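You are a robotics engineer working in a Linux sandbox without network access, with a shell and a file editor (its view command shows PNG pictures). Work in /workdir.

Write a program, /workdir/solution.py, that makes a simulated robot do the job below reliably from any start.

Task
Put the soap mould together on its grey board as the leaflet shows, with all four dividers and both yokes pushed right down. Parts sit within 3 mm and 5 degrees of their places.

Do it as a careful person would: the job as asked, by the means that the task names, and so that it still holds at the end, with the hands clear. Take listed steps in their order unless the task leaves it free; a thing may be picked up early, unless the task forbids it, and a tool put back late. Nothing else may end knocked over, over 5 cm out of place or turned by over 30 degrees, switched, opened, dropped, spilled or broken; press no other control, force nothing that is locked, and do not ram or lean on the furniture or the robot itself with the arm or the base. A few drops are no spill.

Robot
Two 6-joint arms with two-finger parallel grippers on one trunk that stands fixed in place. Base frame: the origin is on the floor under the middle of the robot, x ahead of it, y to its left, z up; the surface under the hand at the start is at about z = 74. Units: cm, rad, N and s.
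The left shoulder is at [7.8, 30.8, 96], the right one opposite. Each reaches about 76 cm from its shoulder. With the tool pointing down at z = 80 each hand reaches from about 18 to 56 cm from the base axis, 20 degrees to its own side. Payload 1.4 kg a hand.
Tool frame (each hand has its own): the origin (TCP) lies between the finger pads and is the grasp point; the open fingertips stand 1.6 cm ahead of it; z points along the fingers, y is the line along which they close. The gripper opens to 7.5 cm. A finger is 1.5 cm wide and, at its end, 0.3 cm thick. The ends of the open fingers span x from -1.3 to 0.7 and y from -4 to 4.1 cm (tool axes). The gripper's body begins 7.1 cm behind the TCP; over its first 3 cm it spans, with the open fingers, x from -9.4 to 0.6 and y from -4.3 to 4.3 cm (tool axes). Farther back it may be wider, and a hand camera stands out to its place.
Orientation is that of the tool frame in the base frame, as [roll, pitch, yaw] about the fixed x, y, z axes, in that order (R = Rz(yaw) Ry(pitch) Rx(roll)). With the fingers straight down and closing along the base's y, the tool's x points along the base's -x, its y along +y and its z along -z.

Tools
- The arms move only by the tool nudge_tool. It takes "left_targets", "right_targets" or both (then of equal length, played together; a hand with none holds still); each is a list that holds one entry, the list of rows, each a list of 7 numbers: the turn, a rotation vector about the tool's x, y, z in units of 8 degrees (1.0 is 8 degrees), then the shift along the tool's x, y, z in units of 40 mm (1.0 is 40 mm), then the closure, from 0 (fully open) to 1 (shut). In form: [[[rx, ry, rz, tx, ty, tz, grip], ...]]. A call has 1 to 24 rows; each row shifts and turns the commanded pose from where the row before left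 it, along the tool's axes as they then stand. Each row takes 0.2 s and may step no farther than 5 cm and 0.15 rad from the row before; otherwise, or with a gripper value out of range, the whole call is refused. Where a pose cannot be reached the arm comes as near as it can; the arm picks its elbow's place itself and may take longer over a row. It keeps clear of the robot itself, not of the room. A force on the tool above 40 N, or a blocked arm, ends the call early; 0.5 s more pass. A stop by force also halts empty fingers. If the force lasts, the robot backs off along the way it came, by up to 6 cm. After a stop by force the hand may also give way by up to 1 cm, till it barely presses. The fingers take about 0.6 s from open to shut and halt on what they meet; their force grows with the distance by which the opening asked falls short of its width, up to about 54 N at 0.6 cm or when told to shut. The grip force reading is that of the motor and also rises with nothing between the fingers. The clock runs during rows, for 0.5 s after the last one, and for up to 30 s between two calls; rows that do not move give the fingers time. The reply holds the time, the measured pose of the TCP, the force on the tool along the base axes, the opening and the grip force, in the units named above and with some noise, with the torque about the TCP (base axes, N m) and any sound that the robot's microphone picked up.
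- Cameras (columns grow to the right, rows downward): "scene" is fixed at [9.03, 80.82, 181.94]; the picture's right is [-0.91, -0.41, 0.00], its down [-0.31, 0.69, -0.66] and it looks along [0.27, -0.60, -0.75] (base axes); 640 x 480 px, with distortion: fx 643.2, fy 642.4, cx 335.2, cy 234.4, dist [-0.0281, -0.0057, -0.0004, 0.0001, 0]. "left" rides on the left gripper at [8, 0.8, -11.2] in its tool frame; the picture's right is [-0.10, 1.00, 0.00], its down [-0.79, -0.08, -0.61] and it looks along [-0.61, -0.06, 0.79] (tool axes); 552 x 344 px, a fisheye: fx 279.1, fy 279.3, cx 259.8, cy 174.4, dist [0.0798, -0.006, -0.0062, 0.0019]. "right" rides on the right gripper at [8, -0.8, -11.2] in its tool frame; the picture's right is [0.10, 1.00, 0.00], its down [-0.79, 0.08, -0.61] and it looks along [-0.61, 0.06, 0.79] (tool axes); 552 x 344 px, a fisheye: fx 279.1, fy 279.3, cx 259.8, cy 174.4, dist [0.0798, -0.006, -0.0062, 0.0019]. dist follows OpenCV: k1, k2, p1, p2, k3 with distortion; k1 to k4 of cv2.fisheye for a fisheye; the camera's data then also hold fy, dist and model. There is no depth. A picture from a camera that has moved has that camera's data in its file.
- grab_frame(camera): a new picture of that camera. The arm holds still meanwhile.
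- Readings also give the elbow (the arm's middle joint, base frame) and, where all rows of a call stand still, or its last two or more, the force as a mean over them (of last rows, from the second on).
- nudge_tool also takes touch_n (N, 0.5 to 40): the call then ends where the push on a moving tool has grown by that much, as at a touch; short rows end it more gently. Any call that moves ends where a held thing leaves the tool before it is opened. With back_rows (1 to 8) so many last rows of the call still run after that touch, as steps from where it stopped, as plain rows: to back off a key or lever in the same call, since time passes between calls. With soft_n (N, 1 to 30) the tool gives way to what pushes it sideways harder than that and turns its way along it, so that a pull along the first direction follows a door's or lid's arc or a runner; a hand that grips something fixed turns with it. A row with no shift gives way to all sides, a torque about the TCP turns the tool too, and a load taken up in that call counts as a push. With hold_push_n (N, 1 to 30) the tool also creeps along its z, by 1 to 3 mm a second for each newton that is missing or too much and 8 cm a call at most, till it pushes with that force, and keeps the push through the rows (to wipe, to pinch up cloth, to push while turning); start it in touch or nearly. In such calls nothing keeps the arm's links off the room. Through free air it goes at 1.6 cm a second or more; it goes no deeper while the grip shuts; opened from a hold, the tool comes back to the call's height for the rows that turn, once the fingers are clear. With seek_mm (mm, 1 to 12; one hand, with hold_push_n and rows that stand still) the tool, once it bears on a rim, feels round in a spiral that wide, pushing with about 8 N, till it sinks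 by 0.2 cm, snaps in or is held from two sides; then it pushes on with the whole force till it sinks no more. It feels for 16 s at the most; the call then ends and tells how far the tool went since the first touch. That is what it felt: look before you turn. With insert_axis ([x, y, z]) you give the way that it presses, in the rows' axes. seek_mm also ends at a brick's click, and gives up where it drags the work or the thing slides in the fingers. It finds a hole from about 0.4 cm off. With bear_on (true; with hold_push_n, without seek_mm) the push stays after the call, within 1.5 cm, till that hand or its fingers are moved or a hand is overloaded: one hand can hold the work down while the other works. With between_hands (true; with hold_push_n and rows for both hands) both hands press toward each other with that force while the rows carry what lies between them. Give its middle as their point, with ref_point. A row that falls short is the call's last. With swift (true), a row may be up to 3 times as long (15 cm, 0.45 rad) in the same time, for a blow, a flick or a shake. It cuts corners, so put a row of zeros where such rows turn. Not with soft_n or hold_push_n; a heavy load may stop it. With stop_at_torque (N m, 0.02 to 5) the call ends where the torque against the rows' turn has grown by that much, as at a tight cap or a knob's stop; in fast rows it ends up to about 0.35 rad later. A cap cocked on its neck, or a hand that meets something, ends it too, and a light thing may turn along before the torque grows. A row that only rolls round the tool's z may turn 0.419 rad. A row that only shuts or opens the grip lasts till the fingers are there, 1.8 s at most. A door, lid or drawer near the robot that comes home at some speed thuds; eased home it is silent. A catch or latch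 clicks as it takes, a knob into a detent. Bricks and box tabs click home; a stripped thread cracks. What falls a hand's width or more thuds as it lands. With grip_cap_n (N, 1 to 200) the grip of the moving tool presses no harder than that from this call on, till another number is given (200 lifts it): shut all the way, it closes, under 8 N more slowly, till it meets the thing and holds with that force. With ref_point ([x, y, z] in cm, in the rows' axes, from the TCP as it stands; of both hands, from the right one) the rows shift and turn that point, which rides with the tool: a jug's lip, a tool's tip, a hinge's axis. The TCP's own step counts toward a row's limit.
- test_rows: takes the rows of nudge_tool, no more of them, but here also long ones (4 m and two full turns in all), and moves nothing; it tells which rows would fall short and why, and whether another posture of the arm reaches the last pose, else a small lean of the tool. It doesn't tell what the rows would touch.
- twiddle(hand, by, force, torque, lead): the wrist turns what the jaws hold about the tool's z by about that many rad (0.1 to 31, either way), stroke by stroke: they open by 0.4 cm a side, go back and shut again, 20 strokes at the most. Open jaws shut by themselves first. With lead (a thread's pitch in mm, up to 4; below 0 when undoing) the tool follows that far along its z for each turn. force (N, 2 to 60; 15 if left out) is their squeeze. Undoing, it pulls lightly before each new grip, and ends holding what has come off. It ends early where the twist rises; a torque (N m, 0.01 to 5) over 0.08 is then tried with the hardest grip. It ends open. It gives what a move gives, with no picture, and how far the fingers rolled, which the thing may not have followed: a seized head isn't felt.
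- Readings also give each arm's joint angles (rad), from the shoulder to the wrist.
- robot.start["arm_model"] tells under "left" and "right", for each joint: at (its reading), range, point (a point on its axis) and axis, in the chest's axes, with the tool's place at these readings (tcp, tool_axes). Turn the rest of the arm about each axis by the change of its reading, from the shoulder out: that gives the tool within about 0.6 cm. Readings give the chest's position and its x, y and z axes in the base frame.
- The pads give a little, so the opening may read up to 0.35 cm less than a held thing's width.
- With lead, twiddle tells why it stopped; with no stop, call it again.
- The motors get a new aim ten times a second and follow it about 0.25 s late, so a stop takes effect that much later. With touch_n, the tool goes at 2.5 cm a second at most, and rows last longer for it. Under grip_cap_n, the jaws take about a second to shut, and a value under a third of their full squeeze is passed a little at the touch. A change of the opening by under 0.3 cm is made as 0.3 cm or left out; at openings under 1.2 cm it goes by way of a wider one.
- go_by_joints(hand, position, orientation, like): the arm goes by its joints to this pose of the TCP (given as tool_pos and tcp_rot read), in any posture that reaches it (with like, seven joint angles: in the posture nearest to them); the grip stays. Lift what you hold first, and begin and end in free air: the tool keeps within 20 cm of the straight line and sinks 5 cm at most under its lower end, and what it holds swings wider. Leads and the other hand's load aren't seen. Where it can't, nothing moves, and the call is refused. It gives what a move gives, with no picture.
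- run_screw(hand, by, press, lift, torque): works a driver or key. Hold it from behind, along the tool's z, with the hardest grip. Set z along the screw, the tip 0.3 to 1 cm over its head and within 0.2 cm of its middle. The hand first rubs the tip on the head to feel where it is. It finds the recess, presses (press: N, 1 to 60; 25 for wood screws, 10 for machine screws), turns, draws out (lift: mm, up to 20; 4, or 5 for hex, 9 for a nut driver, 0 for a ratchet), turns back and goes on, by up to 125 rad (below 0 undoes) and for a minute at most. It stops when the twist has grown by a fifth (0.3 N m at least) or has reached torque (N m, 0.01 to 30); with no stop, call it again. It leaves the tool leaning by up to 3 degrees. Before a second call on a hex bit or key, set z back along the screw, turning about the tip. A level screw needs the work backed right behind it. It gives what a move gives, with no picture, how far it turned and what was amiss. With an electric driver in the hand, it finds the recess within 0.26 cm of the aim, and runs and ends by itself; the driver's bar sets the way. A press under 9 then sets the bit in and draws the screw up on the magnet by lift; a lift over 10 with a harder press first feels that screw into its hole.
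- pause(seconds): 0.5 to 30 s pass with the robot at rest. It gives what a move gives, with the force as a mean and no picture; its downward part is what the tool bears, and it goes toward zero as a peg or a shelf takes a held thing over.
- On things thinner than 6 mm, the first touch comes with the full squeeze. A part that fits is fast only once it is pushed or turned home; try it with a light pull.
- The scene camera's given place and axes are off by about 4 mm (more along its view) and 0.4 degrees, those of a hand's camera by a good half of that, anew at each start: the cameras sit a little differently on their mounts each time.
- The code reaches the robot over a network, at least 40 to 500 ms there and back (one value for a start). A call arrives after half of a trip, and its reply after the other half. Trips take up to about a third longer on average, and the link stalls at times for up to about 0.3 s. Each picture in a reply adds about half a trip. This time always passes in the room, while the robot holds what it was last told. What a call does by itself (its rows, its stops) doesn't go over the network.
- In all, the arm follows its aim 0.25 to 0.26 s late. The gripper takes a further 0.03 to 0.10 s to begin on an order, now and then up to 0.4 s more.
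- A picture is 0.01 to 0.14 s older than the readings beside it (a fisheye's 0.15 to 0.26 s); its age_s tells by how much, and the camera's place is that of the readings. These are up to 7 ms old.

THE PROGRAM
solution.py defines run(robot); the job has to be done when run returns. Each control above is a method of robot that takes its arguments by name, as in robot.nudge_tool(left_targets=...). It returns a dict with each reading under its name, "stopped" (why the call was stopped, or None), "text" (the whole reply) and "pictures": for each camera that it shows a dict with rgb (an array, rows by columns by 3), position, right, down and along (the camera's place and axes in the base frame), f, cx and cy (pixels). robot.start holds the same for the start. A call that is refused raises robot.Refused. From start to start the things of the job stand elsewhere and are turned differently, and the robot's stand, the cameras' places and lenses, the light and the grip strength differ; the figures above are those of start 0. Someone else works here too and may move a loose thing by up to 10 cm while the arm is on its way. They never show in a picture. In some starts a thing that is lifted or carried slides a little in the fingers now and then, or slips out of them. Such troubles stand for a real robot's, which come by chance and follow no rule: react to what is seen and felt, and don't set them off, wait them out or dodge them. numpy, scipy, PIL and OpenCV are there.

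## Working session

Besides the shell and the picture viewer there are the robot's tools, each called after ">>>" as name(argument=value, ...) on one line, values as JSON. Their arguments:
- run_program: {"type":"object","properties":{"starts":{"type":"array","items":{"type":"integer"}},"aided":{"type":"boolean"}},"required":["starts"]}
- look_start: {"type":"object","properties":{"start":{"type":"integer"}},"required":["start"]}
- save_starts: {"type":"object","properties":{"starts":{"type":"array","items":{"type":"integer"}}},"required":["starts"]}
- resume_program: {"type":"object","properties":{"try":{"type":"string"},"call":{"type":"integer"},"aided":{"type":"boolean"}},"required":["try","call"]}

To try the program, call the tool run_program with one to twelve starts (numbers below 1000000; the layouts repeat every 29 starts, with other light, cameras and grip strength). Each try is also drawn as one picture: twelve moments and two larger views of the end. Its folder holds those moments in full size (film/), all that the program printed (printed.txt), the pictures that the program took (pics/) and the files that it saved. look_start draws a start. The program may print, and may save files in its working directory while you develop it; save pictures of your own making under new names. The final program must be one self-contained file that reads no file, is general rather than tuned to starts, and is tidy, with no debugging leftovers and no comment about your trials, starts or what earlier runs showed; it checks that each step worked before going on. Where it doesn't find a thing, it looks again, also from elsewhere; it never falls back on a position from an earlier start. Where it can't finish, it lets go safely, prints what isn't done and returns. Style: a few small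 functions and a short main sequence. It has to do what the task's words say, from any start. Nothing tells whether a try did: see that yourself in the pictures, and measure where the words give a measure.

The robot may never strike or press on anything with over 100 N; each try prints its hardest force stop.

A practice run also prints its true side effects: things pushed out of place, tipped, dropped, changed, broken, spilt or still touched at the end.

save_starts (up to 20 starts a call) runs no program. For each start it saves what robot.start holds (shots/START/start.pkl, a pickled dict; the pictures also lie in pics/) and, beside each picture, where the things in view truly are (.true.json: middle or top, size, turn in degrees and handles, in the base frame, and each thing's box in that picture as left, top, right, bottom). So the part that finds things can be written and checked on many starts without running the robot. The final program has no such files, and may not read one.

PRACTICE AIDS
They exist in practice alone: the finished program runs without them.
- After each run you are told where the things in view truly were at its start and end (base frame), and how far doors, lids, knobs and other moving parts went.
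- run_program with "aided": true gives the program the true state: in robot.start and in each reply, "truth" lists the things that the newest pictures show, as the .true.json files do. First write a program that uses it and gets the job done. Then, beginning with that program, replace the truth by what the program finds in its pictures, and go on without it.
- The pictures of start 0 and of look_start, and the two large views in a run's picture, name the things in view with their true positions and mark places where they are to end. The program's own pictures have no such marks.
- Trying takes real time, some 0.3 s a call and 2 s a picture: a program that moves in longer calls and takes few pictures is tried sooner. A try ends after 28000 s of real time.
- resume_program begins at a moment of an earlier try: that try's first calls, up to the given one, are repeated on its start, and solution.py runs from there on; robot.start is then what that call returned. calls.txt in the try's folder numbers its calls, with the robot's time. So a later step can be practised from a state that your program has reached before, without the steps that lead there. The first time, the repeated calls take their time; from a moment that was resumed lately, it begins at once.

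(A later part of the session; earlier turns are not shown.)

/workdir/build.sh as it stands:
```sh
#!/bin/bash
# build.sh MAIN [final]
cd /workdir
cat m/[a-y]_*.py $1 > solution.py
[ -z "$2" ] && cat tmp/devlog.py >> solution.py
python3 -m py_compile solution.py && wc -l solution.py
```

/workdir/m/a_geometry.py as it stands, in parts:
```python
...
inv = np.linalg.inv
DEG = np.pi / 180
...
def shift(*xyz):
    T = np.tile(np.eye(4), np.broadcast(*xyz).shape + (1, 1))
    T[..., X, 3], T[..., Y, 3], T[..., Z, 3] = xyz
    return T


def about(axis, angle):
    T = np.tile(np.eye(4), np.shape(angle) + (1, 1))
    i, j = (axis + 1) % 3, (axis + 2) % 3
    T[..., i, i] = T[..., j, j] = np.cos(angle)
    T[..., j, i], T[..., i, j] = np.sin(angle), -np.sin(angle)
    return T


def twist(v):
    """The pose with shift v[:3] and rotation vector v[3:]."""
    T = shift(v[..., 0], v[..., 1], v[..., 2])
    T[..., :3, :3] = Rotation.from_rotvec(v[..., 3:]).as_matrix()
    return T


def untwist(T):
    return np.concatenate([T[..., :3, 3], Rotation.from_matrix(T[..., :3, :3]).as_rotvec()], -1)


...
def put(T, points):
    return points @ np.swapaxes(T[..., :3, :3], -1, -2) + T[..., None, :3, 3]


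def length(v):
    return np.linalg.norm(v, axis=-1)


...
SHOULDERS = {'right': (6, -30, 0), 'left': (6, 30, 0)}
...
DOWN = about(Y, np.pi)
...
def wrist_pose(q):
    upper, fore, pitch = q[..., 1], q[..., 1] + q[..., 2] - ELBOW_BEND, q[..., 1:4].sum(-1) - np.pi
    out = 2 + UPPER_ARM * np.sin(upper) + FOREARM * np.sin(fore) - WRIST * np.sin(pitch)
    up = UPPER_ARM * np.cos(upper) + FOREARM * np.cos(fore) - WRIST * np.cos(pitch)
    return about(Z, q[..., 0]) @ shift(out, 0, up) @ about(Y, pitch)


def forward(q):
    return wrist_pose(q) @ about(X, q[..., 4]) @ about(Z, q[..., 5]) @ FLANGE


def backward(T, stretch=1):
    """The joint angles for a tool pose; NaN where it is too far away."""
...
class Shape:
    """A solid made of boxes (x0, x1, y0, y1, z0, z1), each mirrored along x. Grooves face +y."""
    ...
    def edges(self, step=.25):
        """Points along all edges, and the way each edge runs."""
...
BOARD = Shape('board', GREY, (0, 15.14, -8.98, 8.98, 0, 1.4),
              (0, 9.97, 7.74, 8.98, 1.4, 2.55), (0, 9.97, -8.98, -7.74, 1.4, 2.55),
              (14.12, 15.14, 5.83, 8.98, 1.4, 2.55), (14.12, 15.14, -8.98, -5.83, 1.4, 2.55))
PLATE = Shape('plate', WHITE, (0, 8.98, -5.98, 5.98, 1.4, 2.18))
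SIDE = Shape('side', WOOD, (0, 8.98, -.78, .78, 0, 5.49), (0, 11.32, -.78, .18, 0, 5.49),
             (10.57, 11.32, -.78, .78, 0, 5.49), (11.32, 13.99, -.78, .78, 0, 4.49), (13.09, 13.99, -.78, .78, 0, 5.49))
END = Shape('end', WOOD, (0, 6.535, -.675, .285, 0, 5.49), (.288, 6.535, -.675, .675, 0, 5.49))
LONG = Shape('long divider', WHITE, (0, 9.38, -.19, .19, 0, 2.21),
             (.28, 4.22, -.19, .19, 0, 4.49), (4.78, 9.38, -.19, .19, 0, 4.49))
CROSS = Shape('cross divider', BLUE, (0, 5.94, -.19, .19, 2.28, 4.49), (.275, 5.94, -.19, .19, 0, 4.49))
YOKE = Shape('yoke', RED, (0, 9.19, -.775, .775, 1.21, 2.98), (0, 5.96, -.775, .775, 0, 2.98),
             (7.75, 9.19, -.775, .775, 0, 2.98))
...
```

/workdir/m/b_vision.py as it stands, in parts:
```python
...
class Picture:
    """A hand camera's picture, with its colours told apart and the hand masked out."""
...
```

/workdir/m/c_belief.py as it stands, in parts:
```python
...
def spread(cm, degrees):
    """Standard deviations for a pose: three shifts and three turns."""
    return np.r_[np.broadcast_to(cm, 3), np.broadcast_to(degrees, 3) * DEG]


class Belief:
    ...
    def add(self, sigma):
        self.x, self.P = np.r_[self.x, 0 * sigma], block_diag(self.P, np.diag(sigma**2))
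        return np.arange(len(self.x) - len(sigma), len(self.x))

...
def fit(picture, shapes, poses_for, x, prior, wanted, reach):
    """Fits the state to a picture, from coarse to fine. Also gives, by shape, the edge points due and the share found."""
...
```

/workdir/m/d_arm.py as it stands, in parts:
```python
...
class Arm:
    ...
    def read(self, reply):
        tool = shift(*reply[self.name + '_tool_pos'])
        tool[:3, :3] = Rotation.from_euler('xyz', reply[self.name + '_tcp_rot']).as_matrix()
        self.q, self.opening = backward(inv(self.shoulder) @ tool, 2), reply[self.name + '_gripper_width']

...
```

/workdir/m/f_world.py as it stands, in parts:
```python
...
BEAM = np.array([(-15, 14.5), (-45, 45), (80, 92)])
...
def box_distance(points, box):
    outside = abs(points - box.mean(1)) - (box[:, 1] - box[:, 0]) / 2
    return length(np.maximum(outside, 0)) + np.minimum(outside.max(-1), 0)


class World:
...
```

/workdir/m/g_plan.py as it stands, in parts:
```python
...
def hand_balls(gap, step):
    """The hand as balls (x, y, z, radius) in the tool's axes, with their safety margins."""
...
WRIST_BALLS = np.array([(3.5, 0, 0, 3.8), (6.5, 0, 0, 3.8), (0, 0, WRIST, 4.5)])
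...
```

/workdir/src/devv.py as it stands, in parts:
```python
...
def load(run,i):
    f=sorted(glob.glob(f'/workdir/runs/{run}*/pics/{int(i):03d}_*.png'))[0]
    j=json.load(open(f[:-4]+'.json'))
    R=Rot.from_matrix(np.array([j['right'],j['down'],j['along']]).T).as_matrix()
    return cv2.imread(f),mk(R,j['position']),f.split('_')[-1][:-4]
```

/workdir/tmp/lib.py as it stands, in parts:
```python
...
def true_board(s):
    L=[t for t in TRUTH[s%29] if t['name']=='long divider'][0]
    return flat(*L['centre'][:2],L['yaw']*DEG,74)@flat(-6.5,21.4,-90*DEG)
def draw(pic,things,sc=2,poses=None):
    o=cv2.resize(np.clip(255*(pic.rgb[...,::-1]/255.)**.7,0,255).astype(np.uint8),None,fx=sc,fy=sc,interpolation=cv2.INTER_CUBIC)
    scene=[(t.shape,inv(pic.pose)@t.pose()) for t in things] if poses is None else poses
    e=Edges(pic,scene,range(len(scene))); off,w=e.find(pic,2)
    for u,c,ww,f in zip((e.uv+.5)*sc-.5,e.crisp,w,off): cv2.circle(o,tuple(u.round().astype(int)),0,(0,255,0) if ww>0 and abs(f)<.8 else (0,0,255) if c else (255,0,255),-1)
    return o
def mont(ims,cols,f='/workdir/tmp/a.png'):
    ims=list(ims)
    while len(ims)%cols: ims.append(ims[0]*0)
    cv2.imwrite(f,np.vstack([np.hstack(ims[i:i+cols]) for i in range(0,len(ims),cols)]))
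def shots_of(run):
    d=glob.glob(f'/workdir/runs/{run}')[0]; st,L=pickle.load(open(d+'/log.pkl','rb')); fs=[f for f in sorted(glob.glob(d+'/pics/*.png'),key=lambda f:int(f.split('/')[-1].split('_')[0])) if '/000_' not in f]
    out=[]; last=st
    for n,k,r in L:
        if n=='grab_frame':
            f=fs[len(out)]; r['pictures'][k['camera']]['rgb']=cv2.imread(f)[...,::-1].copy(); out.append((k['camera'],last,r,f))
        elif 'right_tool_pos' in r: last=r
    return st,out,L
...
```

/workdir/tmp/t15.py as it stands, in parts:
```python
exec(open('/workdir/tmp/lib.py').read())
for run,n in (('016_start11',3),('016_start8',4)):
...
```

View /workdir/runs/016_start11/film.png

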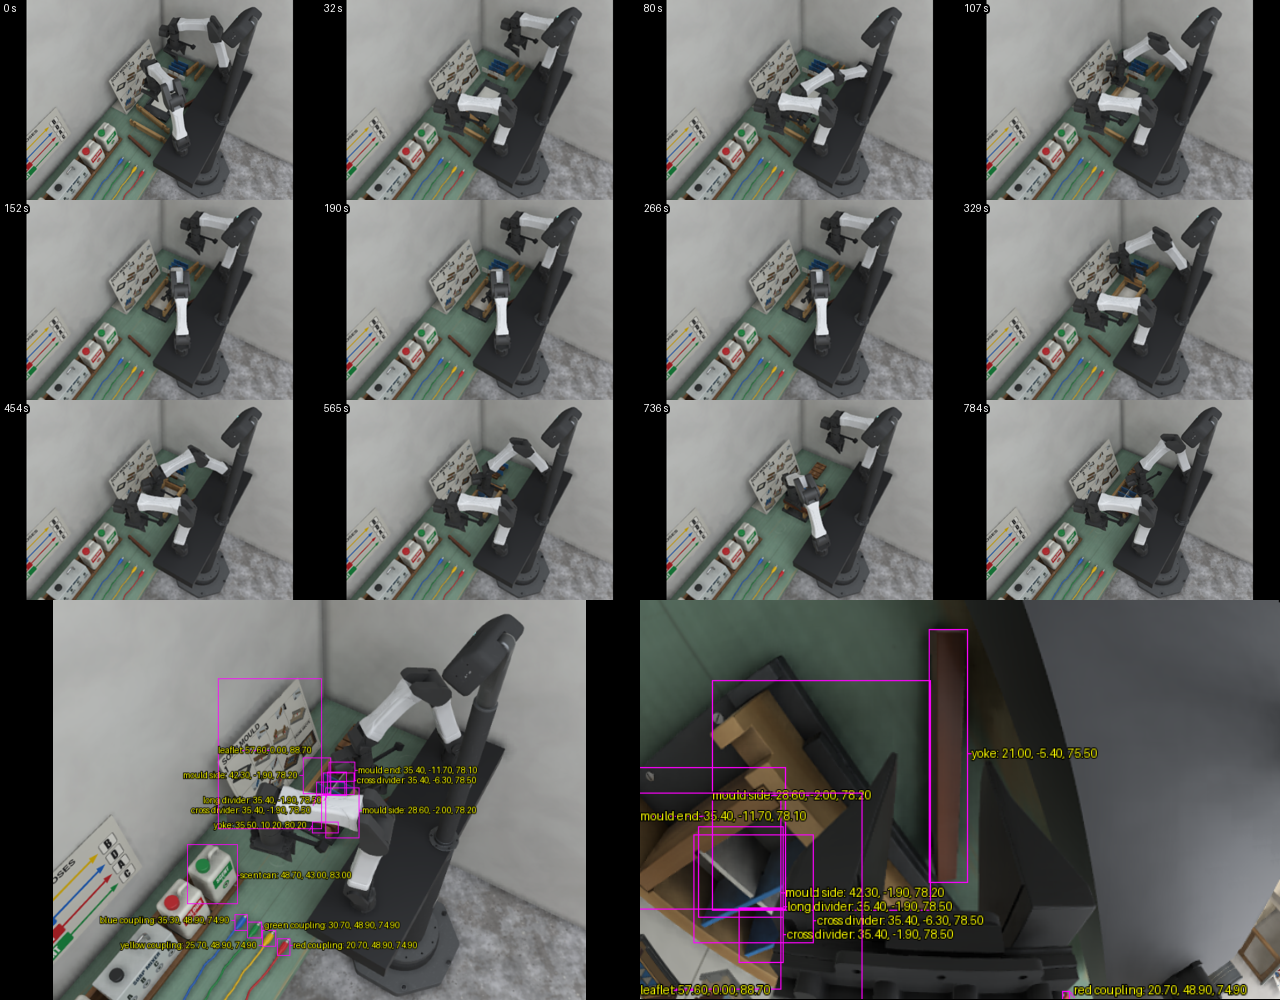

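```bash
cd /workdir; ls src; cat > tmp/x5.py <<'E'
def run(robot):
    import pickle
    world = World(robot); out = []
    for arm in world.arms:
        sg = 1 if arm.name == 'right' else -1
        here = arm.shoulder @ forward(arm.q)
        for y, z, yaw, tip in (product((-30, -12, 0), (76, 80, 85, 90), (-60, -20, 30, 70, 100, 130), (0, 20)) if sg > 0 else product((-12,), (77, 85), (-20, 70, 100), (0,))):
            R = about(Y, tip * DEG) @ about(Z, sg * yaw * DEG) @ DOWN
            poses = np.array([here] + [shift(x, y * sg, z) @ R for x in np.r_[34, np.linspace(30, 13.5, 23)]])
            steps = untwist(inv(poses[:-1]) @ poses[1:])
            rows = np.c_[steps[:, 3:] / (8 * DEG), steps[:, :3] / 4, np.zeros(len(steps))]
            try:
                r = robot.test_rows(**{arm.name + '_targets': [rows.tolist()]})
                out.append((arm.name, y * sg, z, sg * yaw, tip, poses, r['text']))
            except robot.Refused as e:
                out.append((arm.name, y * sg, z, sg * yaw, tip, poses, 'REF ' + str(e)))
    pickle.dump(out, open('probe.pkl', 'wb'))
E
./build.sh tmp/x5.py final
```

```text
ba.py
devv.py
ex1.py
ex2.py
ex3.py
kin0.py
1195 solution.py
```

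>>> run_program(starts=[11], aided=true)

```text
start 11: the program ran to its end; ended at 19 s after 150 calls; force stops 0; side effects: none; picture: runs/017_start11/film.png
truly, at the start (base frame, cm): mould side middle [34.4, 16.1, 76.8], turned 169.0 degrees; mould end middle [26.2, -33.8, 76.7], turned -3.0 degrees; yoke middle [31.4, 35.6, 75.5], turned -102.0 degrees; mould side middle [31.0, 25.3, 76.8], turned 179.0 degrees; mould end middle [32.5, -34.5, 76.7], turned -13.0 degrees; yoke middle [21.0, -5.4, 75.5], turned -25.0 degrees; long divider middle [42.0, -23.3, 76.9], turned 0.0 degrees; cross divider middle [42.0, -27.1, 76.9], turned -90.0 degrees; cross divider middle [42.0, -30.9, 76.9], turned -90.0 degrees; cross divider middle [42.0, -34.7, 76.9], turned -90.0 degrees; leaflet middle [57.6, 0.0, 88.7], turned -90.0 degrees; scent can middle [48.7, 43.0, 83.0], turned -90.0 degrees; green coupling middle [30.7, 48.9, 74.9], turned 180.0 degrees; blue coupling middle [35.3, 48.9, 74.9], turned -180.0 degrees
truly, at the end (base frame, cm): mould side middle [34.4, 16.1, 76.8], turned 169.0 degrees; mould end middle [26.2, -33.8, 76.7], turned -3.0 degrees; yoke middle [31.4, 35.6, 75.5], turned -102.0 degrees; mould side middle [31.0, 25.3, 76.8], turned 179.0 degrees; mould end middle [32.5, -34.5, 76.7], turned -13.0 degrees; yoke middle [21.0, -5.4, 75.5], turned -25.0 degrees; long divider middle [42.0, -23.3, 76.9], turned 0.0 degrees; cross divider middle [42.0, -27.1, 76.9], turned -90.0 degrees; cross divider middle [42.0, -30.9, 76.9], turned -90.0 degrees; cross divider middle [42.0, -34.7, 76.9], turned -90.0 degrees; leaflet middle [57.6, 0.0, 88.7], turned -90.0 degrees; scent can middle [48.7, 43.0, 83.0], turned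 -90.0 degrees; green coupling middle [30.7, 48.9, 74.9], turned 180.0 degrees; blue coupling middle [35.3, 48.9, 74.9], turned -180.0 degrees
```

```bash
cd /workdir; python3 -c "
import pickle
P=pickle.load(open('runs/017_start11/probe.pkl','rb'))
for i in (0,50,57,62): print(P[i][:5],P[i][6][:700]);print()
"
```

```text
('right', -30, 76, -60, 0) right hand would fall short: row 13, 14, 15, 16, 17, 18, 19, 20, 21, 22, 23, 24 (row 13: the arm would meet the robot's body; short by 0.4 cm and 0.0 rad; no clear posture reaches the last pose from here)

('right', -12, 76, -20, 0) right hand would fall short: row 18, 19, 20, 21, 22, 23, 24 (row 18: the arm would meet the robot's body; short by 1.0 cm and 0.0 rad; no clear posture reaches the last pose from here)

('right', -12, 76, 100, 20) right hand would fall short: row 14, 15, 16, 17, 18, 19, 20, 21, 22, 23, 24 (row 14: the arm would meet the robot's body; short by 0.8 cm and 0.0 rad; no clear posture reaches the last pose from here)

('right', -12, 80, -20, 0) right hand would fall short: row 18, 19, 20, 21, 22, 23, 24 (row 18: the arm would meet the robot's body; short by 1.0 cm and 0.0 rad; no clear posture reaches the last pose from here)
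```

```bash
cd /workdir; cat > tmp/t16.py <<'E'
exec(open('/workdir/tmp/lib.py').read())
import re
P=pickle.load(open('runs/017_start11/probe.pkl','rb')); D=[]
for h,y,z,yaw,tip,poses,text in P:
    m=re.search(r"\(row (\d+): ([^;]*); short by ([\d.]+)",text)
    if not m: D.append((h,y,z,yaw,tip,None)); continue
    k=int(m[1]); T=poses[k].copy(); T[0,3]+=float(m[3])
    if 'body' in m[2] and k>1: D.append((h,y,z,yaw,tip,T))
    else: D.append((h,y,z,yaw,tip,m[2][:12]+str(k)))
def cell(d):
    if d[5] is None: return '   -      '
    if isinstance(d[5],str): return '%-10s'%d[5][-10:]
    T=d[5]; b=hand_balls(7.5,1.5); c=put(T,b[:,:3]); q=backward(inv(shift(*np.add(SHOULDERS[d[0]],(0,0,96))))@T,2)
    w=put(shift(*np.add(SHOULDERS[d[0]],(0,0,96)))@wrist_pose(q),WRIST_BALLS[:,:3]); r=box_distance(np.r_[c,w],BEAM)-np.r_[b[:,3],WRIST_BALLS[:,3]]
    return '%4.1f/%4.1f '%(T[0,3],r.min())
for tip in (0,20):
  for y in (-30,-12,0):
    for z in (76,80,85,90):
        print(tip,y,z,' '.join(cell(d) for d in D if d[0]=='right' and d[1]==y and d[2]==z and d[4]==tip))
print([ (d[1:5],cell(d)) for d in D if d[0]=='left'])
pickle.dump(D,open('tmp/probe.pkl','wb'))
E
python3 tmp/t16.py
```

```text
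0 -30 76 22.1/ 1.0  20.2/-4.6  20.1/-4.1  22.4/ 2.0  24.2/ 2.7  nt 6 at i1
0 -30 80 22.1/ 1.0  21.4/-2.9  20.2/-2.9  22.4/ 2.0  24.2/ 2.7  nt 6 at i1
0 -30 85 20.5/ 0.4  22.2/ 2.1  19.1/ 1.0  20.8/ 0.3  21.2/-0.3  nt 6 at i1
0 -30 90 18.1/-0.7  20.3/ 3.5  16.4/-0.7  18.8/-0.5  19.4/-0.3  nt 6 at i1
0 -12 76 22.1/ 1.0  19.0/-5.8  20.1/-4.1  22.4/ 2.0  24.2/ 2.7  27.1/ 2.7 
0 -12 80 22.1/ 1.0  19.0/-2.9  20.1/-2.9  22.4/ 2.0  24.2/ 2.7  27.1/ 2.7 
0 -12 85 20.5/ 0.4  18.4/ 1.2  19.1/ 1.0  20.8/ 0.3  21.2/-0.3  21.5/-1.3 
0 -12 90    -          -          -          -          -          -      
0 0 76 22.1/ 1.0   arm woul8  arm woul1  arm woul1  arm woul1  arm woul1
0 0 80 22.1/ 1.0   arm woul2  arm woul1  arm woul1  arm woul1  arm woul1
0 0 85  arm woul1  arm woul1  arm woul1  arm woul1  arm woul1  arm woul1
0 0 90 t 6 at i16  arm woul1  arm woul1  arm woul1  arm woul1  arm woul1
20 -30 76 20.0/ 1.7  17.6/-2.7  18.5/-1.3  20.3/ 1.7  21.8/ 2.2  nt 6 at i1
20 -30 80 20.6/ 1.9  18.7/-0.7  19.4/-0.0  20.9/ 1.9  21.1/ 1.6  nt 6 at i1
20 -30 85 20.6/ 1.9  18.8/ 1.8  19.4/ 1.8  20.9/ 1.9  20.8/ 1.2  nt 6 at i1
20 -30 90 15.9/-2.3  15.5/-1.5     -       16.6/-2.2  16.9/-2.2  nt 6 at i1
20 -12 76 20.0/ 1.7  17.6/-2.7  18.5/-1.3  20.3/ 1.7  21.8/ 2.2  24.6/ 3.4 
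20 -12 80 20.6/ 1.9  18.7/-0.7  19.2/-0.1  20.9/ 1.9  21.1/ 1.6  22.2/ 1.0 
20 -12 85 20.6/ 1.9  18.8/ 1.8  19.4/ 1.8  20.9/ 1.9  20.8/ 1.2  20.5/-0.2 
20 -12 90    -          -          -          -          -          -      
20 0 76 20.0/ 1.7  17.8/-2.6   arm woul1  arm woul1  arm woul1  arm woul1
20 0 80 20.6/ 1.8   arm woul2  arm woul1  arm woul1  arm woul1  arm woul1
20 0 85  arm woul7  arm woul4  arm woul1  arm woul1  arm woul1  arm woul1
20 0 90  arm woul5 nt 4 at i1 nt 4 at i1  arm woul1  arm woul1  arm woul1
[((12, 77, 20, 0), '19.1/-5.7 '), ((12, 77, -70, 0), '22.4/ 2.0 '), ((12, 77, -100, 0), '24.2/ 2.7 '), ((12, 85, 20, 0), '18.5/ 1.3 '), ((12, 85, -70, 0), '20.8/ 0.3 '), ((12, 85, -100, 0), '21.2/-0.3 ')]
```

```bash
cd /workdir; cat > tmp/t17.py <<'E'
exec(open('/workdir/tmp/lib.py').read())
from scipy.optimize import least_squares
D=[d for d in pickle.load(open('tmp/probe.pkl','rb')) if not isinstance(d[5],str) and d[5] is not None and abs(d[1])==12]
for gap in (7.5,4):
  b=hand_balls(gap,1.5)
  def res(p):
    box=np.array([(-15,p[0]),(-45,45),(p[1],p[2])]); return np.array([(box_distance(put(d[5],b[:,:3]),box)-b[:,3]).min() for d in D])
  s=min((least_squares(res,p0) for p0 in ((16,78,86),(16,82,85),(16,70,88))),key=lambda s:s.cost); print(gap,s.x,s.cost)
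  for d,r in zip(D,res(s.x)):
    box=np.array([(-15,s.x[0]),(-45,45),s.x[1:]]); i=(box_distance(put(d[5],b[:,:3]),box)-b[:,3]).argmin()
    if gap>7: print(d[2:5],round(d[5][0,3],1),round(r,1),b[i])
E
python3 tmp/t17.py; python3 - <<'E'
import cv2,numpy as np
a=cv2.imread('/workdir/runs/016_start11/film/11_784s.png'); print(a.shape); cv2.imwrite('/workdir/tmp/a.png',cv2.resize(np.clip(255*(a/255.)**.6,0,255).astype('uint8'),None,fx=1.5,fy=1.5))
E
```

```text
7.5 [16.59 78.41 86.03] 4.6716719458145235
(76, -60, 0) 22.2 -0.4 [  8.3   0.  -11.6   2.5]
(76, -60, 20) 20.0 -0.4 [ 0.6  -6.04 -4.4   0.1 ]
(76, -20, 0) 19.0 -0.9 [  8.3   0.  -11.6   2.5]
(76, -20, 20) 17.6 -0.0 [ 0.6  -6.04 -4.4   0.1 ]
(76, 30, 0) 20.1 -0.9 [  8.3   0.  -11.6   2.5]
(76, 30, 20) 18.5 -0.0 [ 0.6   6.04 -4.4   0.1 ]
(76, 70, 0) 22.4 -0.1 [ 0.6   6.04 -4.4   0.1 ]
(76, 70, 20) 20.3 -0.4 [ 0.6   6.04 -4.4   0.1 ]
(76, 100, 0) 24.2 0.7 [-5.54  6.04 -4.4   0.1 ]
(76, 100, 20) 21.8 0.1 [-5.54  6.04 -4.4   0.1 ]
(76, 130, 0) 27.2 0.6 [-8.5  3.5 -8.   1.8]
(76, 130, 20) 24.6 1.3 [-8.5  3.5 -8.   1.8]
(80, -60, 0) 22.2 -0.1 [ 0.6  -6.04 -4.4   0.1 ]
(80, -60, 20) 20.6 -0.2 [ 0.6  -4.13  1.6   0.1 ]
(80, -20, 0) 19.0 -0.3 [ 0.6  -6.04 -4.4   0.1 ]
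(80, -20, 20) 18.7 -0.4 [ 0.6  -4.13  1.6   0.1 ]
(80, 30, 0) 20.1 -0.1 [ 0.6   6.04 -4.4   0.1 ]
(80, 30, 20) 19.2 -0.4 [0.6  4.13 1.6  0.1 ]
(80, 70, 0) 22.4 -0.1 [ 0.6   6.04 -4.4   0.1 ]
(80, 70, 20) 20.8 -0.2 [0.6  4.13 1.6  0.1 ]
(80, 100, 0) 24.2 0.7 [-5.54  6.04 -4.4   0.1 ]
(80, 100, 20) 21.2 -0.0 [-0.7   4.13  1.6   0.1 ]
(80, 130, 0) 27.2 1.3 [-8.5  3.5 -8.   1.8]
(80, 130, 20) 22.2 0.7 [-3.49  6.04 -4.4   0.1 ]
(85, -60, 0) 20.5 -0.1 [ 0.6  -4.13  1.6   0.1 ]
(85, -60, 20) 20.6 -0.2 [ 0.6  -4.13  1.6   0.1 ]
(85, -20, 0) 18.4 -0.3 [ 0.6  -4.13  1.6   0.1 ]
(85, -20, 20) 18.8 -0.3 [ 0.6  -4.13  1.6   0.1 ]
(85, 30, 0) 19.2 -0.1 [0.6  4.13 1.6  0.1 ]
(85, 30, 20) 19.4 -0.3 [0.6  4.13 1.6  0.1 ]
(85, 70, 0) 20.8 -0.0 [0.6  4.13 1.6  0.1 ]
(85, 70, 20) 20.8 -0.2 [0.6  4.13 1.6  0.1 ]
(85, 100, 0) 21.2 0.3 [-2.8   4.77 -1.4   0.1 ]
(85, 100, 20) 20.8 -0.4 [-0.7   4.13  1.6   0.1 ]
(85, 130, 0) 21.5 0.3 [-2.8   4.77 -1.4   0.1 ]
(85, 130, 20) 20.5 -0.1 [-0.7   4.13  1.6   0.1 ]
(77, 20, 0) 19.0 -0.3 [ 0.6   6.04 -4.4   0.1 ]
(77, -70, 0) 22.4 -0.1 [ 0.6  -6.04 -4.4   0.1 ]
(77, -100, 0) 24.2 0.7 [-5.54 -6.04 -4.4   0.1 ]
(85, 20, 0) 18.5 -0.2 [0.6  4.13 1.6  0.1 ]
(85, -70, 0) 20.8 -0.0 [ 0.6  -4.13  1.6   0.1 ]
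(85, -100, 0) 21.2 0.3 [-2.8  -4.77 -1.4   0.1 ]
4 [17.54 81.15 86.17] 5.395696613802795
(400, 640, 3)
```

View /workdir/tmp/a.png

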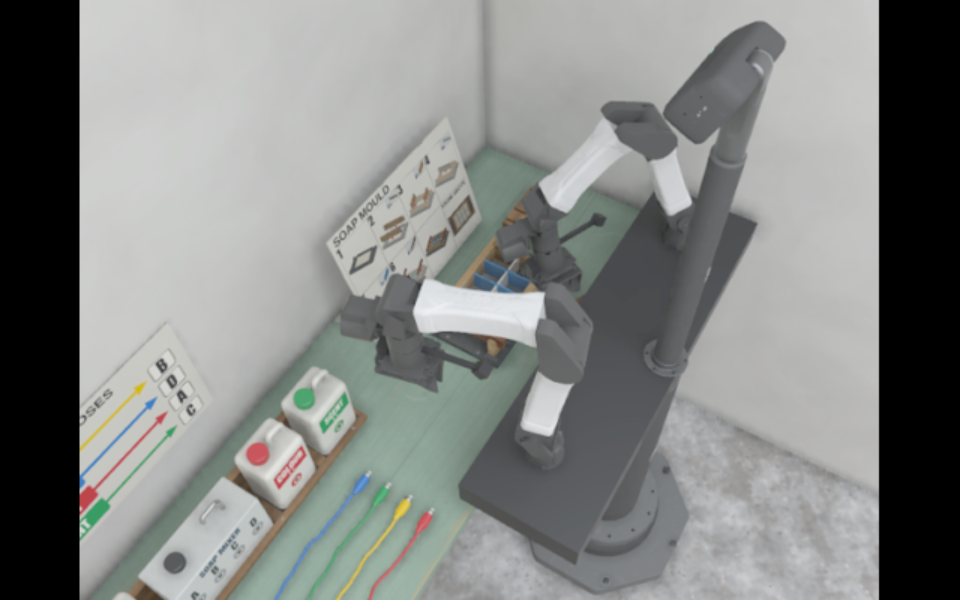

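```bash
cd /workdir; cat >> tmp/lib.py <<'E'
SHAPES={s.name:s for s in (BOARD,PLATE,SIDE,END,LONG,CROSS,YOKE)}
def states_of(run):
    """(state, picture) for each learn after the survey"""
    st,S,L=shots_of(run); d=glob.glob(f'/workdir/runs/{run}')[0]
    class R: start=st
    w=World(R); calls=[i+1 for i,c in enumerate(L) if c[0]=='grab_frame']
    for s in pickle.load(open(d+'/states.pkl','rb')):
        if s['call'] not in calls: continue
        h,last,r,f=S[calls.index(s['call'])]; a=[a for a in w.arms if a.name==h][0]; a.read(last)
        def pic(r=r,a=a,h=h,s=s,last=last):
            a.read(last); p=Picture(r['pictures'][h],a); p.pose=s['eye']; return p
        s['truth']=r.get('truth'); s['scene']=[(SHAPES[t[0]],inv(s['eye'])@t[1]) for t in s['things']]
        yield s,pic
E
cat > tmp/t18.py <<'E'
exec(open('/workdir/tmp/lib.py').read())
from collections import defaultdict
for s0 in (14,11,8):
  B=inv(true_board(s0)); prev=None
  for s,pic in states_of(f'016_start{s0}'):
    held=[t for t in s['things'] if t[4]]
    if not held or not s['truth']: prev=None; continue
    t=held[0]; c=put(t[1],np.array([[0,0,SHAPES[t[0]].height/2]]))[0]
    tr=[put(B,np.array([u['centre']]))[0] for u in s['truth'] if u['name'].endswith(t[0])]
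    if not tr: continue
    e=min((c-u for u in tr),key=length)
    if length(e)>2: continue
    if prev is None: print(); print(s0,t[0],s['arm'],'z err mm:',end=' ')
    prev=1; print('%.1f'%(e[2]*10),end=' ')
E
python3 tmp/t18.py
```

```text
14 side left z err mm: 1.4 1.0 1.8 1.6 2.1 1.4 2.2 1.2 
14 side left z err mm: 1.7 1.6 2.0 1.7 2.0 1.9 1.2 1.0 
14 end right z err mm: -0.5 1.1 2.1 2.8 2.8 3.0 
14 end right z err mm: 1.7 2.5 2.7 3.0 3.4 2.7 2.7 3.1 
14 long divider right z err mm: 0.6 0.2 0.1 -0.1 -0.9 
14 cross divider right z err mm: 1.1 0.2 0.1 0.4 0.4 0.3 1.1 0.8 0.8 0.6 1.5 0.9 
14 cross divider right z err mm: 0.7 0.5 0.6 0.8 1.0 0.7 1.0 1.2 0.9 1.6 1.3 
14 cross divider right z err mm: 1.0 0.7 0.4 -0.2 0.6 0.9 0.4 
14 yoke left z err mm: 2.8 1.6 1.8 1.1 1.3 1.5 1.0 0.7 0.4 0.4 -0.2 0.5 0.3 
14 yoke right z err mm: 1.6 1.5 1.8 2.8 2.0 2.2 2.6 2.1 
11 side right z err mm: 1.2 1.2 0.7 0.5 0.2 0.3 
11 side left z err mm: -0.1 0.2 0.4 0.4 0.5 1.0 0.9 0.9 1.9 1.1 6.7 5.5 5.8 6.1 5.7 5.7 5.4 5.5 5.5 6.0 5.3 5.2 4.9 4.5 4.1 2.8 
11 end right z err mm: 1.4 1.0 1.4 0.7 1.0 0.8 1.4 0.9 
11 end right z err mm: -0.7 4.8 10.0 10.0 9.0 9.7 8.7 8.5 7.9 6.7 6.9 6.1 5.6 
11 long divider right z err mm: 0.8 0.6 0.4 0.4 -1.0 
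11 cross divider right z err mm: 0.2 1.0 0.5 0.6 0.8 0.2 0.1 0.1 
11 cross divider right z err mm: -0.1 0.6 -0.1 0.7 0.1 0.5 0.3 0.5 0.8 0.6 
11 cross divider right z err mm: 0.3 1.0 0.2 0.3 0.9 0.1 0.3 
11 yoke left z err mm: 3.3 1.7 2.5 2.6 2.0 1.7 2.5 3.5 3.1 
8 side left z err mm: 0.9 1.8 3.7 2.6 2.6 2.9 2.4 2.6 1.4 0.7 
8 side left z err mm: 2.7 2.6 2.4 2.3 2.6 2.9 2.9 2.8 3.0 2.7 3.6 2.5 3.0 2.4 2.8 2.7 3.4 2.4 
8 end right z err mm: 1.9 4.5 5.0 5.3 4.8 4.7 4.6 5.0 
8 end right z err mm: 0.9 2.6 2.6 2.1 3.5 3.7 3.1 2.7 
8 long divider right z err mm: 1.0 0.7 1.8 1.5 2.3 1.0 
8 cross divider right z err mm: -0.1 1.1 1.0 1.2 0.9 0.4 0.7 0.8 1.4 1.5 1.6 1.5 1.4 1.4 1.4 
8 cross divider right z err mm: 0.3 0.4 0.7 0.8 0.1 1.2 1.3 0.9 0.8 1.6 1.2 0.9 1.2 1.2 1.4 0.9 1.6 1.4 2.3 2.3 2.1 1.6 2.2 1.9 
8 cross divider right z err mm: 1.1 4.1 4.1 3.6 3.1 3.5 3.6 2.9 3.0 3.7 3.1 3.5 3.8 2.7 2.5 2.3 2.8 2.1 1.9 
8 yoke left z err mm: 2.7 1.9 2.6 1.8 2.7 2.0 2.2 1.8 2.6 2.6 2.1 2.8 2.1 3.3 3.1 2.7 2.9 3.1 
8 yoke right z err mm: 3.5 
```

```bash
cd /workdir; grep -n "load\|MOVE" runs/016_start11/notes.txt | sed -n '9,62p' | cut -c1-100; cat > tmp/t19.py <<'E'
exec(open('/workdir/tmp/lib.py').read())
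run=sys.argv[1]; calls=list(map(int,sys.argv[2].split(','))); ims=[]
for s,pic in states_of(run):
    if s['call'] in calls:
        o=draw(pic(),None,2,s['scene'])[:620,200:900].copy(); cv2.putText(o,str(s['call']),(5,25),0,.8,(255,255,255),2); ims.append(o)
mont(ims,2)
E
```

```text
29:[85]   load 80.0 0.84 open 1.55 [-0.02  0.02  0.01  0.2  -0.1   0.19]
30:[88]   load 80.0 0.84 open 1.55 [-0.02  0.02 -0.1   0.2   0.41  0.16]
36:[95]   load 76.0 0.8 open 1.55 [-0.01  0.02 -0.16  0.17  0.75  0.12]
40:[99]   load 55.0 0.85 open 1.55 [-0.01  0.02 -0.18  0.16  0.78  0.09]
44:[103]   load 55.0 0.82 open 1.55 [-0.01  0.02 -0.2   0.17  0.7   0.08]
47:[106]   load 53.0 0.87 open 1.55 [-0.01  0.02 -0.21  0.16  0.5   0.07]
50:[109]   load 57.0 0.84 open 1.55 [-0.01  0.02 -0.21  0.15  0.48  0.07]
54:[114]   load 59.0 0.8 open 1.55 [-0.01  0.02 -0.23  0.14  0.48  0.05]
59:[119]   load 47.0 0.85 open 1.55 [-0.    0.02 -0.25  0.14  0.45  0.04]
62:[122]   load 59.0 0.88 open 1.55 [ 0.    0.02 -0.27  0.12  0.37  0.03]
67:[128]   load 50.0 0.58 open 1.55 [-0.    0.02 -0.31  0.11  0.53  0.03]
70:[131]   load 69.0 0.72 open 1.55 [-0.02  0.02 -0.37  0.1   1.22  0.01]
73:[135]   load 59.0 0.78 open 1.55 [-0.02  0.02 -0.37  0.1   1.36 -0.  ]
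76:[138]   load 59.0 0.78 open 1.55 [-0.01  0.02 -0.39  0.09  1.42 -0.02]
79:[141]   load 73.0 0.71 open 1.55 [-0.01  0.02 -0.4   0.07  1.42 -0.03]
85:[148]   load 61.0 0.77 open 1.55 [-0.    0.02 -0.39  0.07  1.35 -0.04]
92:[155]   load 64.0 0.75 open 1.55 [-0.01  0.02 -0.37  0.06  1.37 -0.06]
98:[161]   load 59.0 0.73 open 1.55 [-0.01  0.02 -0.37  0.05  1.38 -0.08]
105:[168]   load 61.0 0.75 open 1.55 [-0.    0.03 -0.38  0.05  1.4  -0.09]
108:[171]   load 65.0 0.75 open 1.55 [-0.01  0.02 -0.38  0.04  1.42 -0.11]
111:[175]   load 61.0 0.74 open 1.55 [-0.01  0.03 -0.37  0.03  1.49 -0.12]
114:[178]   load 63.0 0.78 open 1.55 [-0.01  0.03 -0.37  0.02  1.69 -0.14]
121:[186]   load 62.0 0.85 open 1.55 [-0.06  0.03 -0.35  0.02  2.34 -0.16]
127:[192]   load 68.0 0.74 open 1.55 [-0.06  0.03 -0.33  0.01  2.52 -0.17]
130:[195]   load 67.0 0.84 open 1.55 [-0.06  0.03 -0.32  0.01  2.57 -0.19]
133:[198]   load 66.0 0.85 open 1.55 [-0.05  0.03 -0.29 -0.    2.16 -0.19]
137:[202] MOVE end R6.0/-10 c1
141:[214]   load 78.0 0.87 open 1.33 [ 0.   -0.01 -0.1   0.11  0.86  0.06]
142:[217]   load 18.0 0.83 open 1.32 [ 0.01 -0.   -0.1   0.08  0.87  0.08]
148:[224]   load 22.0 0.91 open 1.32 [ 0.01  0.   -0.09  0.07  0.74  0.08]
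155:[231]   load 26.0 0.92 open 1.32 [-0.    0.   -0.08  0.07  0.61  0.08]
158:[234]   load 28.0 0.82 open 1.32 [ 0.    0.   -0.07  0.07  0.58  0.08]
161:[237]   load 16.0 0.88 open 1.32 [ 0.    0.   -0.05  0.06  0.49  0.08]
164:[240]   load 26.0 0.92 open 1.32 [-0.    0.   -0.05  0.06  0.45  0.09]
168:[244]   load 21.0 0.9 open 1.32 [ 0.02 -0.   -0.04  0.06  0.48  0.09]
173:[248] MOVE end R4.5/5 c1
177:[259]   load 90.0 0.69 open 1.32 [ 0.15 -0.01  0.07 -0.07  0.12 -0.  ]
178:[263]   load 88.0 0.45 open 1.32 [ 0.16 -0.01 -0.04  0.    0.82  0.  ]
182:[268]   load 31.0 0.45 open 1.32 [ 0.16 -0.02 -0.01 -0.02  0.83  0.01]
186:[272]   load 31.0 0.52 open 1.32 [ 0.17 -0.02  0.02 -0.04  0.94  0.02]
189:[275]   load 30.0 0.53 open 1.32 [ 0.17 -0.02  0.06 -0.05  1.21  0.04]
192:[279]   load 35.0 0.46 open 1.32 [ 0.18 -0.02  0.09 -0.07  1.56  0.05]
199:[286]   load 36.0 0.53 open 1.32 [ 0.2  -0.02  0.11 -0.08  2.12  0.06]
205:[292]   load 33.0 0.64 open 1.32 [ 0.2  -0.02  0.14 -0.11  2.82  0.07]
208:[295]   load 54.0 0.83 open 1.32 [ 0.2  -0.02  0.18 -0.12  3.94  0.09]
213:[301]   load 34.0 0.85 open 1.32 [ 0.2  -0.03  0.18 -0.16  4.75  0.12]
220:[308]   load 33.0 0.88 open 1.32 [ 0.22 -0.03  0.21 -0.19  5.27  0.14]
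223:[311]   load 40.0 0.9 open 1.32 [ 0.22 -0.03  0.24 -0.2   5.53  0.14]
227:[315]   load 25.0 0.8 open 1.32 [ 0.22 -0.03  0.25 -0.19  5.59  0.14]
233:[319] MOVE long divider R5.6/0 c0
236:[327]   load 74.0 1.0 open 0.31 [ 0.01 -0.01 -0.01  0.54 -0.13  0.12]
237:[330]   load 75.0 0.8 open 0.31 [-0.02 -0.   -0.    0.55 -0.03  0.05]
240:[334]   load 69.0 0.83 open 0.31 [-0.02  0.    0.02  0.58  0.08  0.  ]
243:[337]   load 68.0 0.78 open 0.31 [-0.03  0.01  0.03  0.61  0.01 -0.03]
```

```bash
cd /workdir; python3 tmp/t19.py 016_start11 259,263,122,128
```

```text
(no output)
```

View /workdir/tmp/a.png

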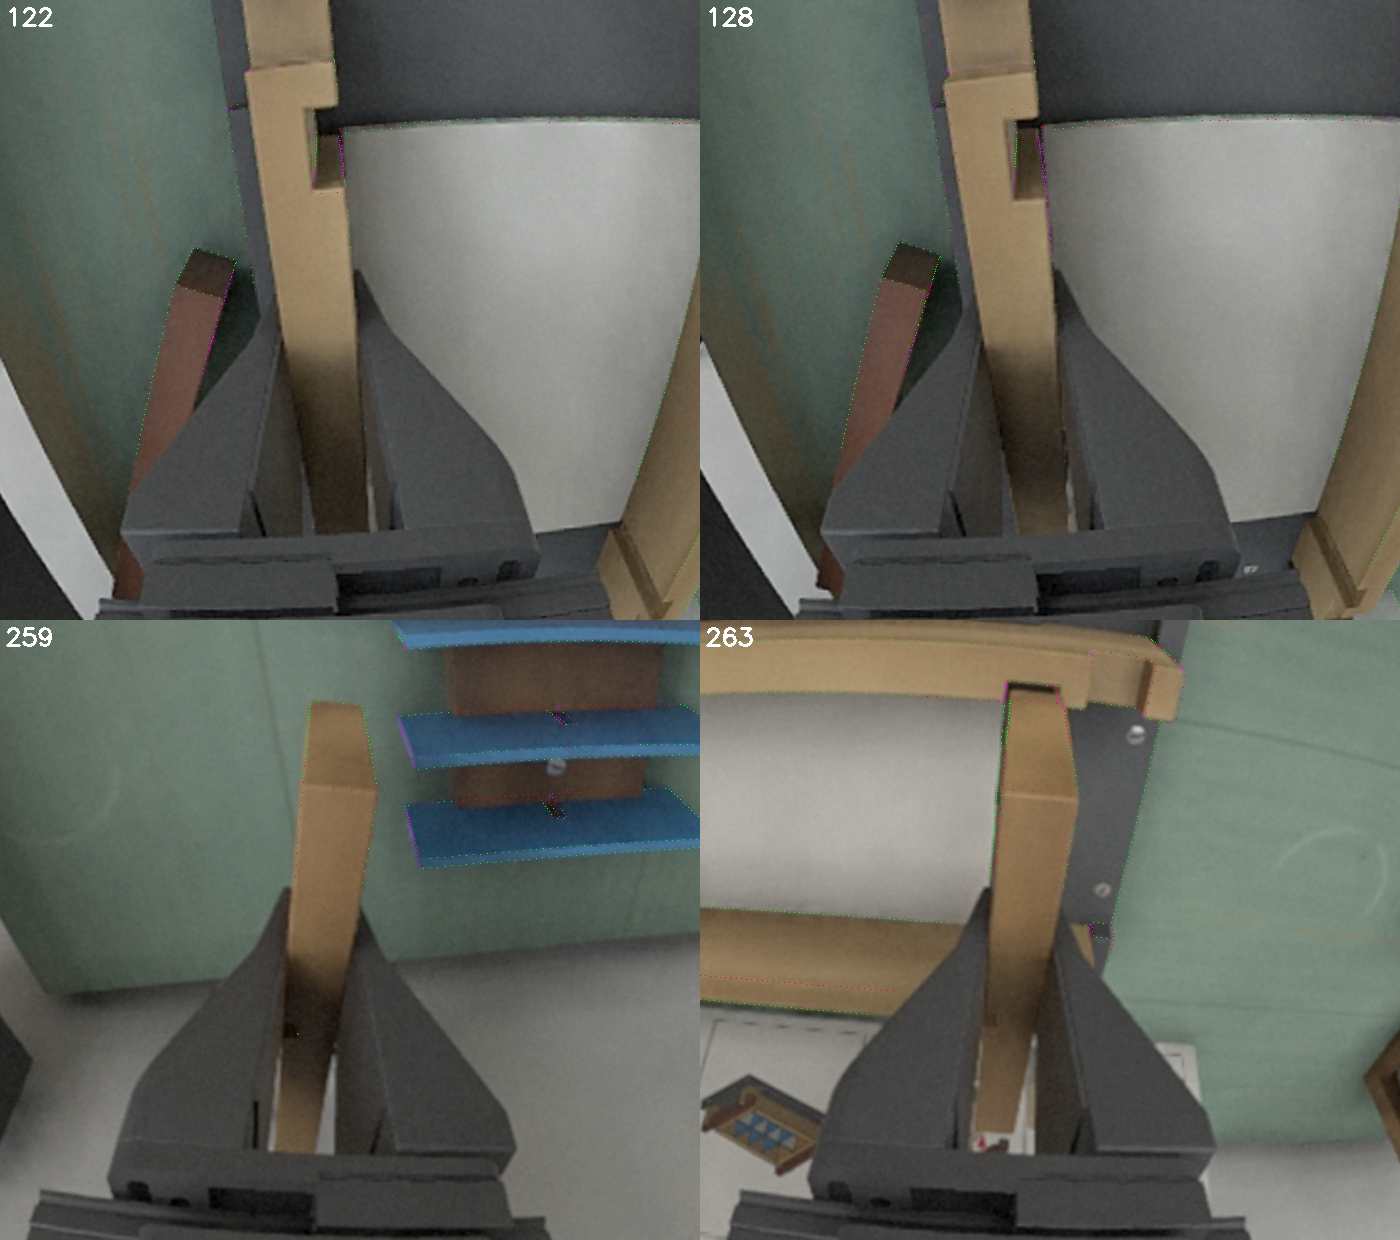

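```bash
cd /workdir; cat > tmp/t20.py <<'E'
exec(open('/workdir/tmp/lib.py').read())
# cache in-hand pictures with truth
out=[]
for run in sys.argv[1:]:
  s0=int(run.split('start')[1]); B=inv(true_board(s0)); n=0
  for s,pic in states_of(run):
    held=[i for i,t in enumerate(s['things']) if t[4]]
    if not held or not s['truth']: n=0; continue
    t=s['things'][held[0]]; c=put(t[1],np.array([[0,0,SHAPES[t[0]].height/2]]))[0]
    tr=[put(B,np.array([u['centre']]))[0] for u in s['truth'] if u['name'].endswith(t[0])]
    if not tr: continue
    u=min(tr,key=lambda u:length(c-u))
    if length(u-c)>2.5: continue
    p=pic(); n+=1
    out.append(dict(run=run,call=s['call'],n=n,shot=dict(rgb=p.rgb.astype(np.uint8),f=p.focus[0],fy=p.focus[1],cx=p.centre[0],cy=p.centre[1],dist=p.bulge[:-1][::-1]),mount=p.arm.mount,opening=p.arm.opening,eye=s['eye'],things=[(t[0],t[1]) for t in s['things']],held=held[0],true=u))
pickle.dump(out,open('tmp/inhand.pkl','wb')); print(len(out))
E
python3 tmp/t20.py 016_start14 016_start11 016_start8
cat > tmp/t21.py <<'E'
exec(open('/workdir/tmp/lib.py').read())
from types import SimpleNamespace as NS
D=pickle.load(open('tmp/inhand.pkl','rb'))
def widened(sh,d):
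    b=sh.boxes.copy(); b[:,1,0]-=d*(b[:,1,0]<-sh.half_width+.01); b[:,1,1]+=d*(b[:,1,1]>sh.half_width-.01)
    n=Shape.__new__(Shape); n.__dict__=dict(sh.__dict__); n.boxes=b; n.bounds=np.stack([b[...,0].min(0),b[...,1].max(0)],-1); n.points,n.tangents=n.edges(); return n
W={(k,d):widened(v,d) for k,v in SHAPES.items() for d in (0,.015,.03)}
from collections import defaultdict
R=defaultdict(list)
for e in D[::2]:
    if e['run'].endswith('11') and (127<e['call']<200 or 260<e['call']<318): continue
    p=Picture(e['shot'],NS(q=0,mount=e['mount'],opening=e['opening'])); p.pose=e['eye']; h=e['held']; name=e['things'][h][0]; r=[]
    for d in (0,.015,.03):
        shapes=[W[t[0],d*(i==h)] for i,t in enumerate(e['things'])]; base=np.array([inv(e['eye'])@t[1] for t in e['things']]); H=shapes[h].height
        def poses_for(x):
            P=np.broadcast_to(base.reshape(len(base),*[1]*(x.ndim-1),4,4),(len(base),*x.shape[:-1],4,4)).copy(); P[h]=base[h]@shift(0,0,H/2)@twist(x)@shift(0,0,-H/2); return P
        x,Hs,due,m=fit(p,shapes,poses_for,np.zeros(6),(np.zeros(6),np.diag(spread((.7,.005,.7),(.05,6,.05))**-2)),[h],3)
        c=put(e['eye']@poses_for(x)[h],np.array([[0,0,H/2]]))[0]; r+= [(c-e['true'])[2]*10]
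    R[e['run'][4:],name].append(r+[np.sqrt(inv(Hs)[2,2])*10])
for k in sorted(R,key=lambda k:k[::-1]): print(k,len(R[k]),np.mean(R[k],0),np.std(R[k],0))
E
time python3 tmp/t21.py
```

```text
305
('start11', 'cross divider') 13 [ 0.18 -0.53 -1.27  4.46] [0.59 0.87 1.15 1.21]
('start14', 'cross divider') 15 [ 0.39 -0.28 -0.83  5.05] [0.85 1.35 2.09 1.79]
('start8', 'cross divider') 29 [1.61 1.64 1.67 6.39] [0.88 1.27 1.56 1.26]
('start11', 'end') 5 [ 0.72 -0.25 -1.07  2.55] [1.16 1.18 1.22 0.33]
('start14', 'end') 7 [3.15 2.57 2.   2.33] [1.56 1.16 1.07 0.73]
('start8', 'end') 8 [3.46 2.58 1.72 2.41] [1.3  1.35 1.48 1.01]
('start11', 'long divider') 2 [2.22 4.49 6.18 3.61] [0.67 0.12 0.34 0.58]
('start14', 'long divider') 3 [-0.28 -1.08 -0.3   3.7 ] [0.71 0.77 2.25 0.98]
('start8', 'long divider') 3 [2.45 3.82 4.46 3.14] [0.83 1.63 3.19 0.63]
('start11', 'side') 8 [ 0.71  0.14 -0.56  2.32] [1.25 1.08 0.77 0.74]
('start14', 'side') 8 [2.14 1.19 0.75 1.54] [0.53 0.61 0.49 0.4 ]
('start8', 'side') 14 [2.91 1.93 0.81 2.15] [0.85 1.05 1.06 0.79]
('start11', 'yoke') 4 [2.58 1.29 0.31 2.46] [0.76 0.87 0.89 0.43]
('start14', 'yoke') 10 [ 1.45  0.39 -0.6   2.1 ] [0.96 0.92 1.05 0.36]
('start8', 'yoke') 10 [2.61 1.64 0.81 2.88] [0.65 0.55 0.77 0.68]
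real	0m12.137s
user	0m12.190s
sys	0m0.131s
```

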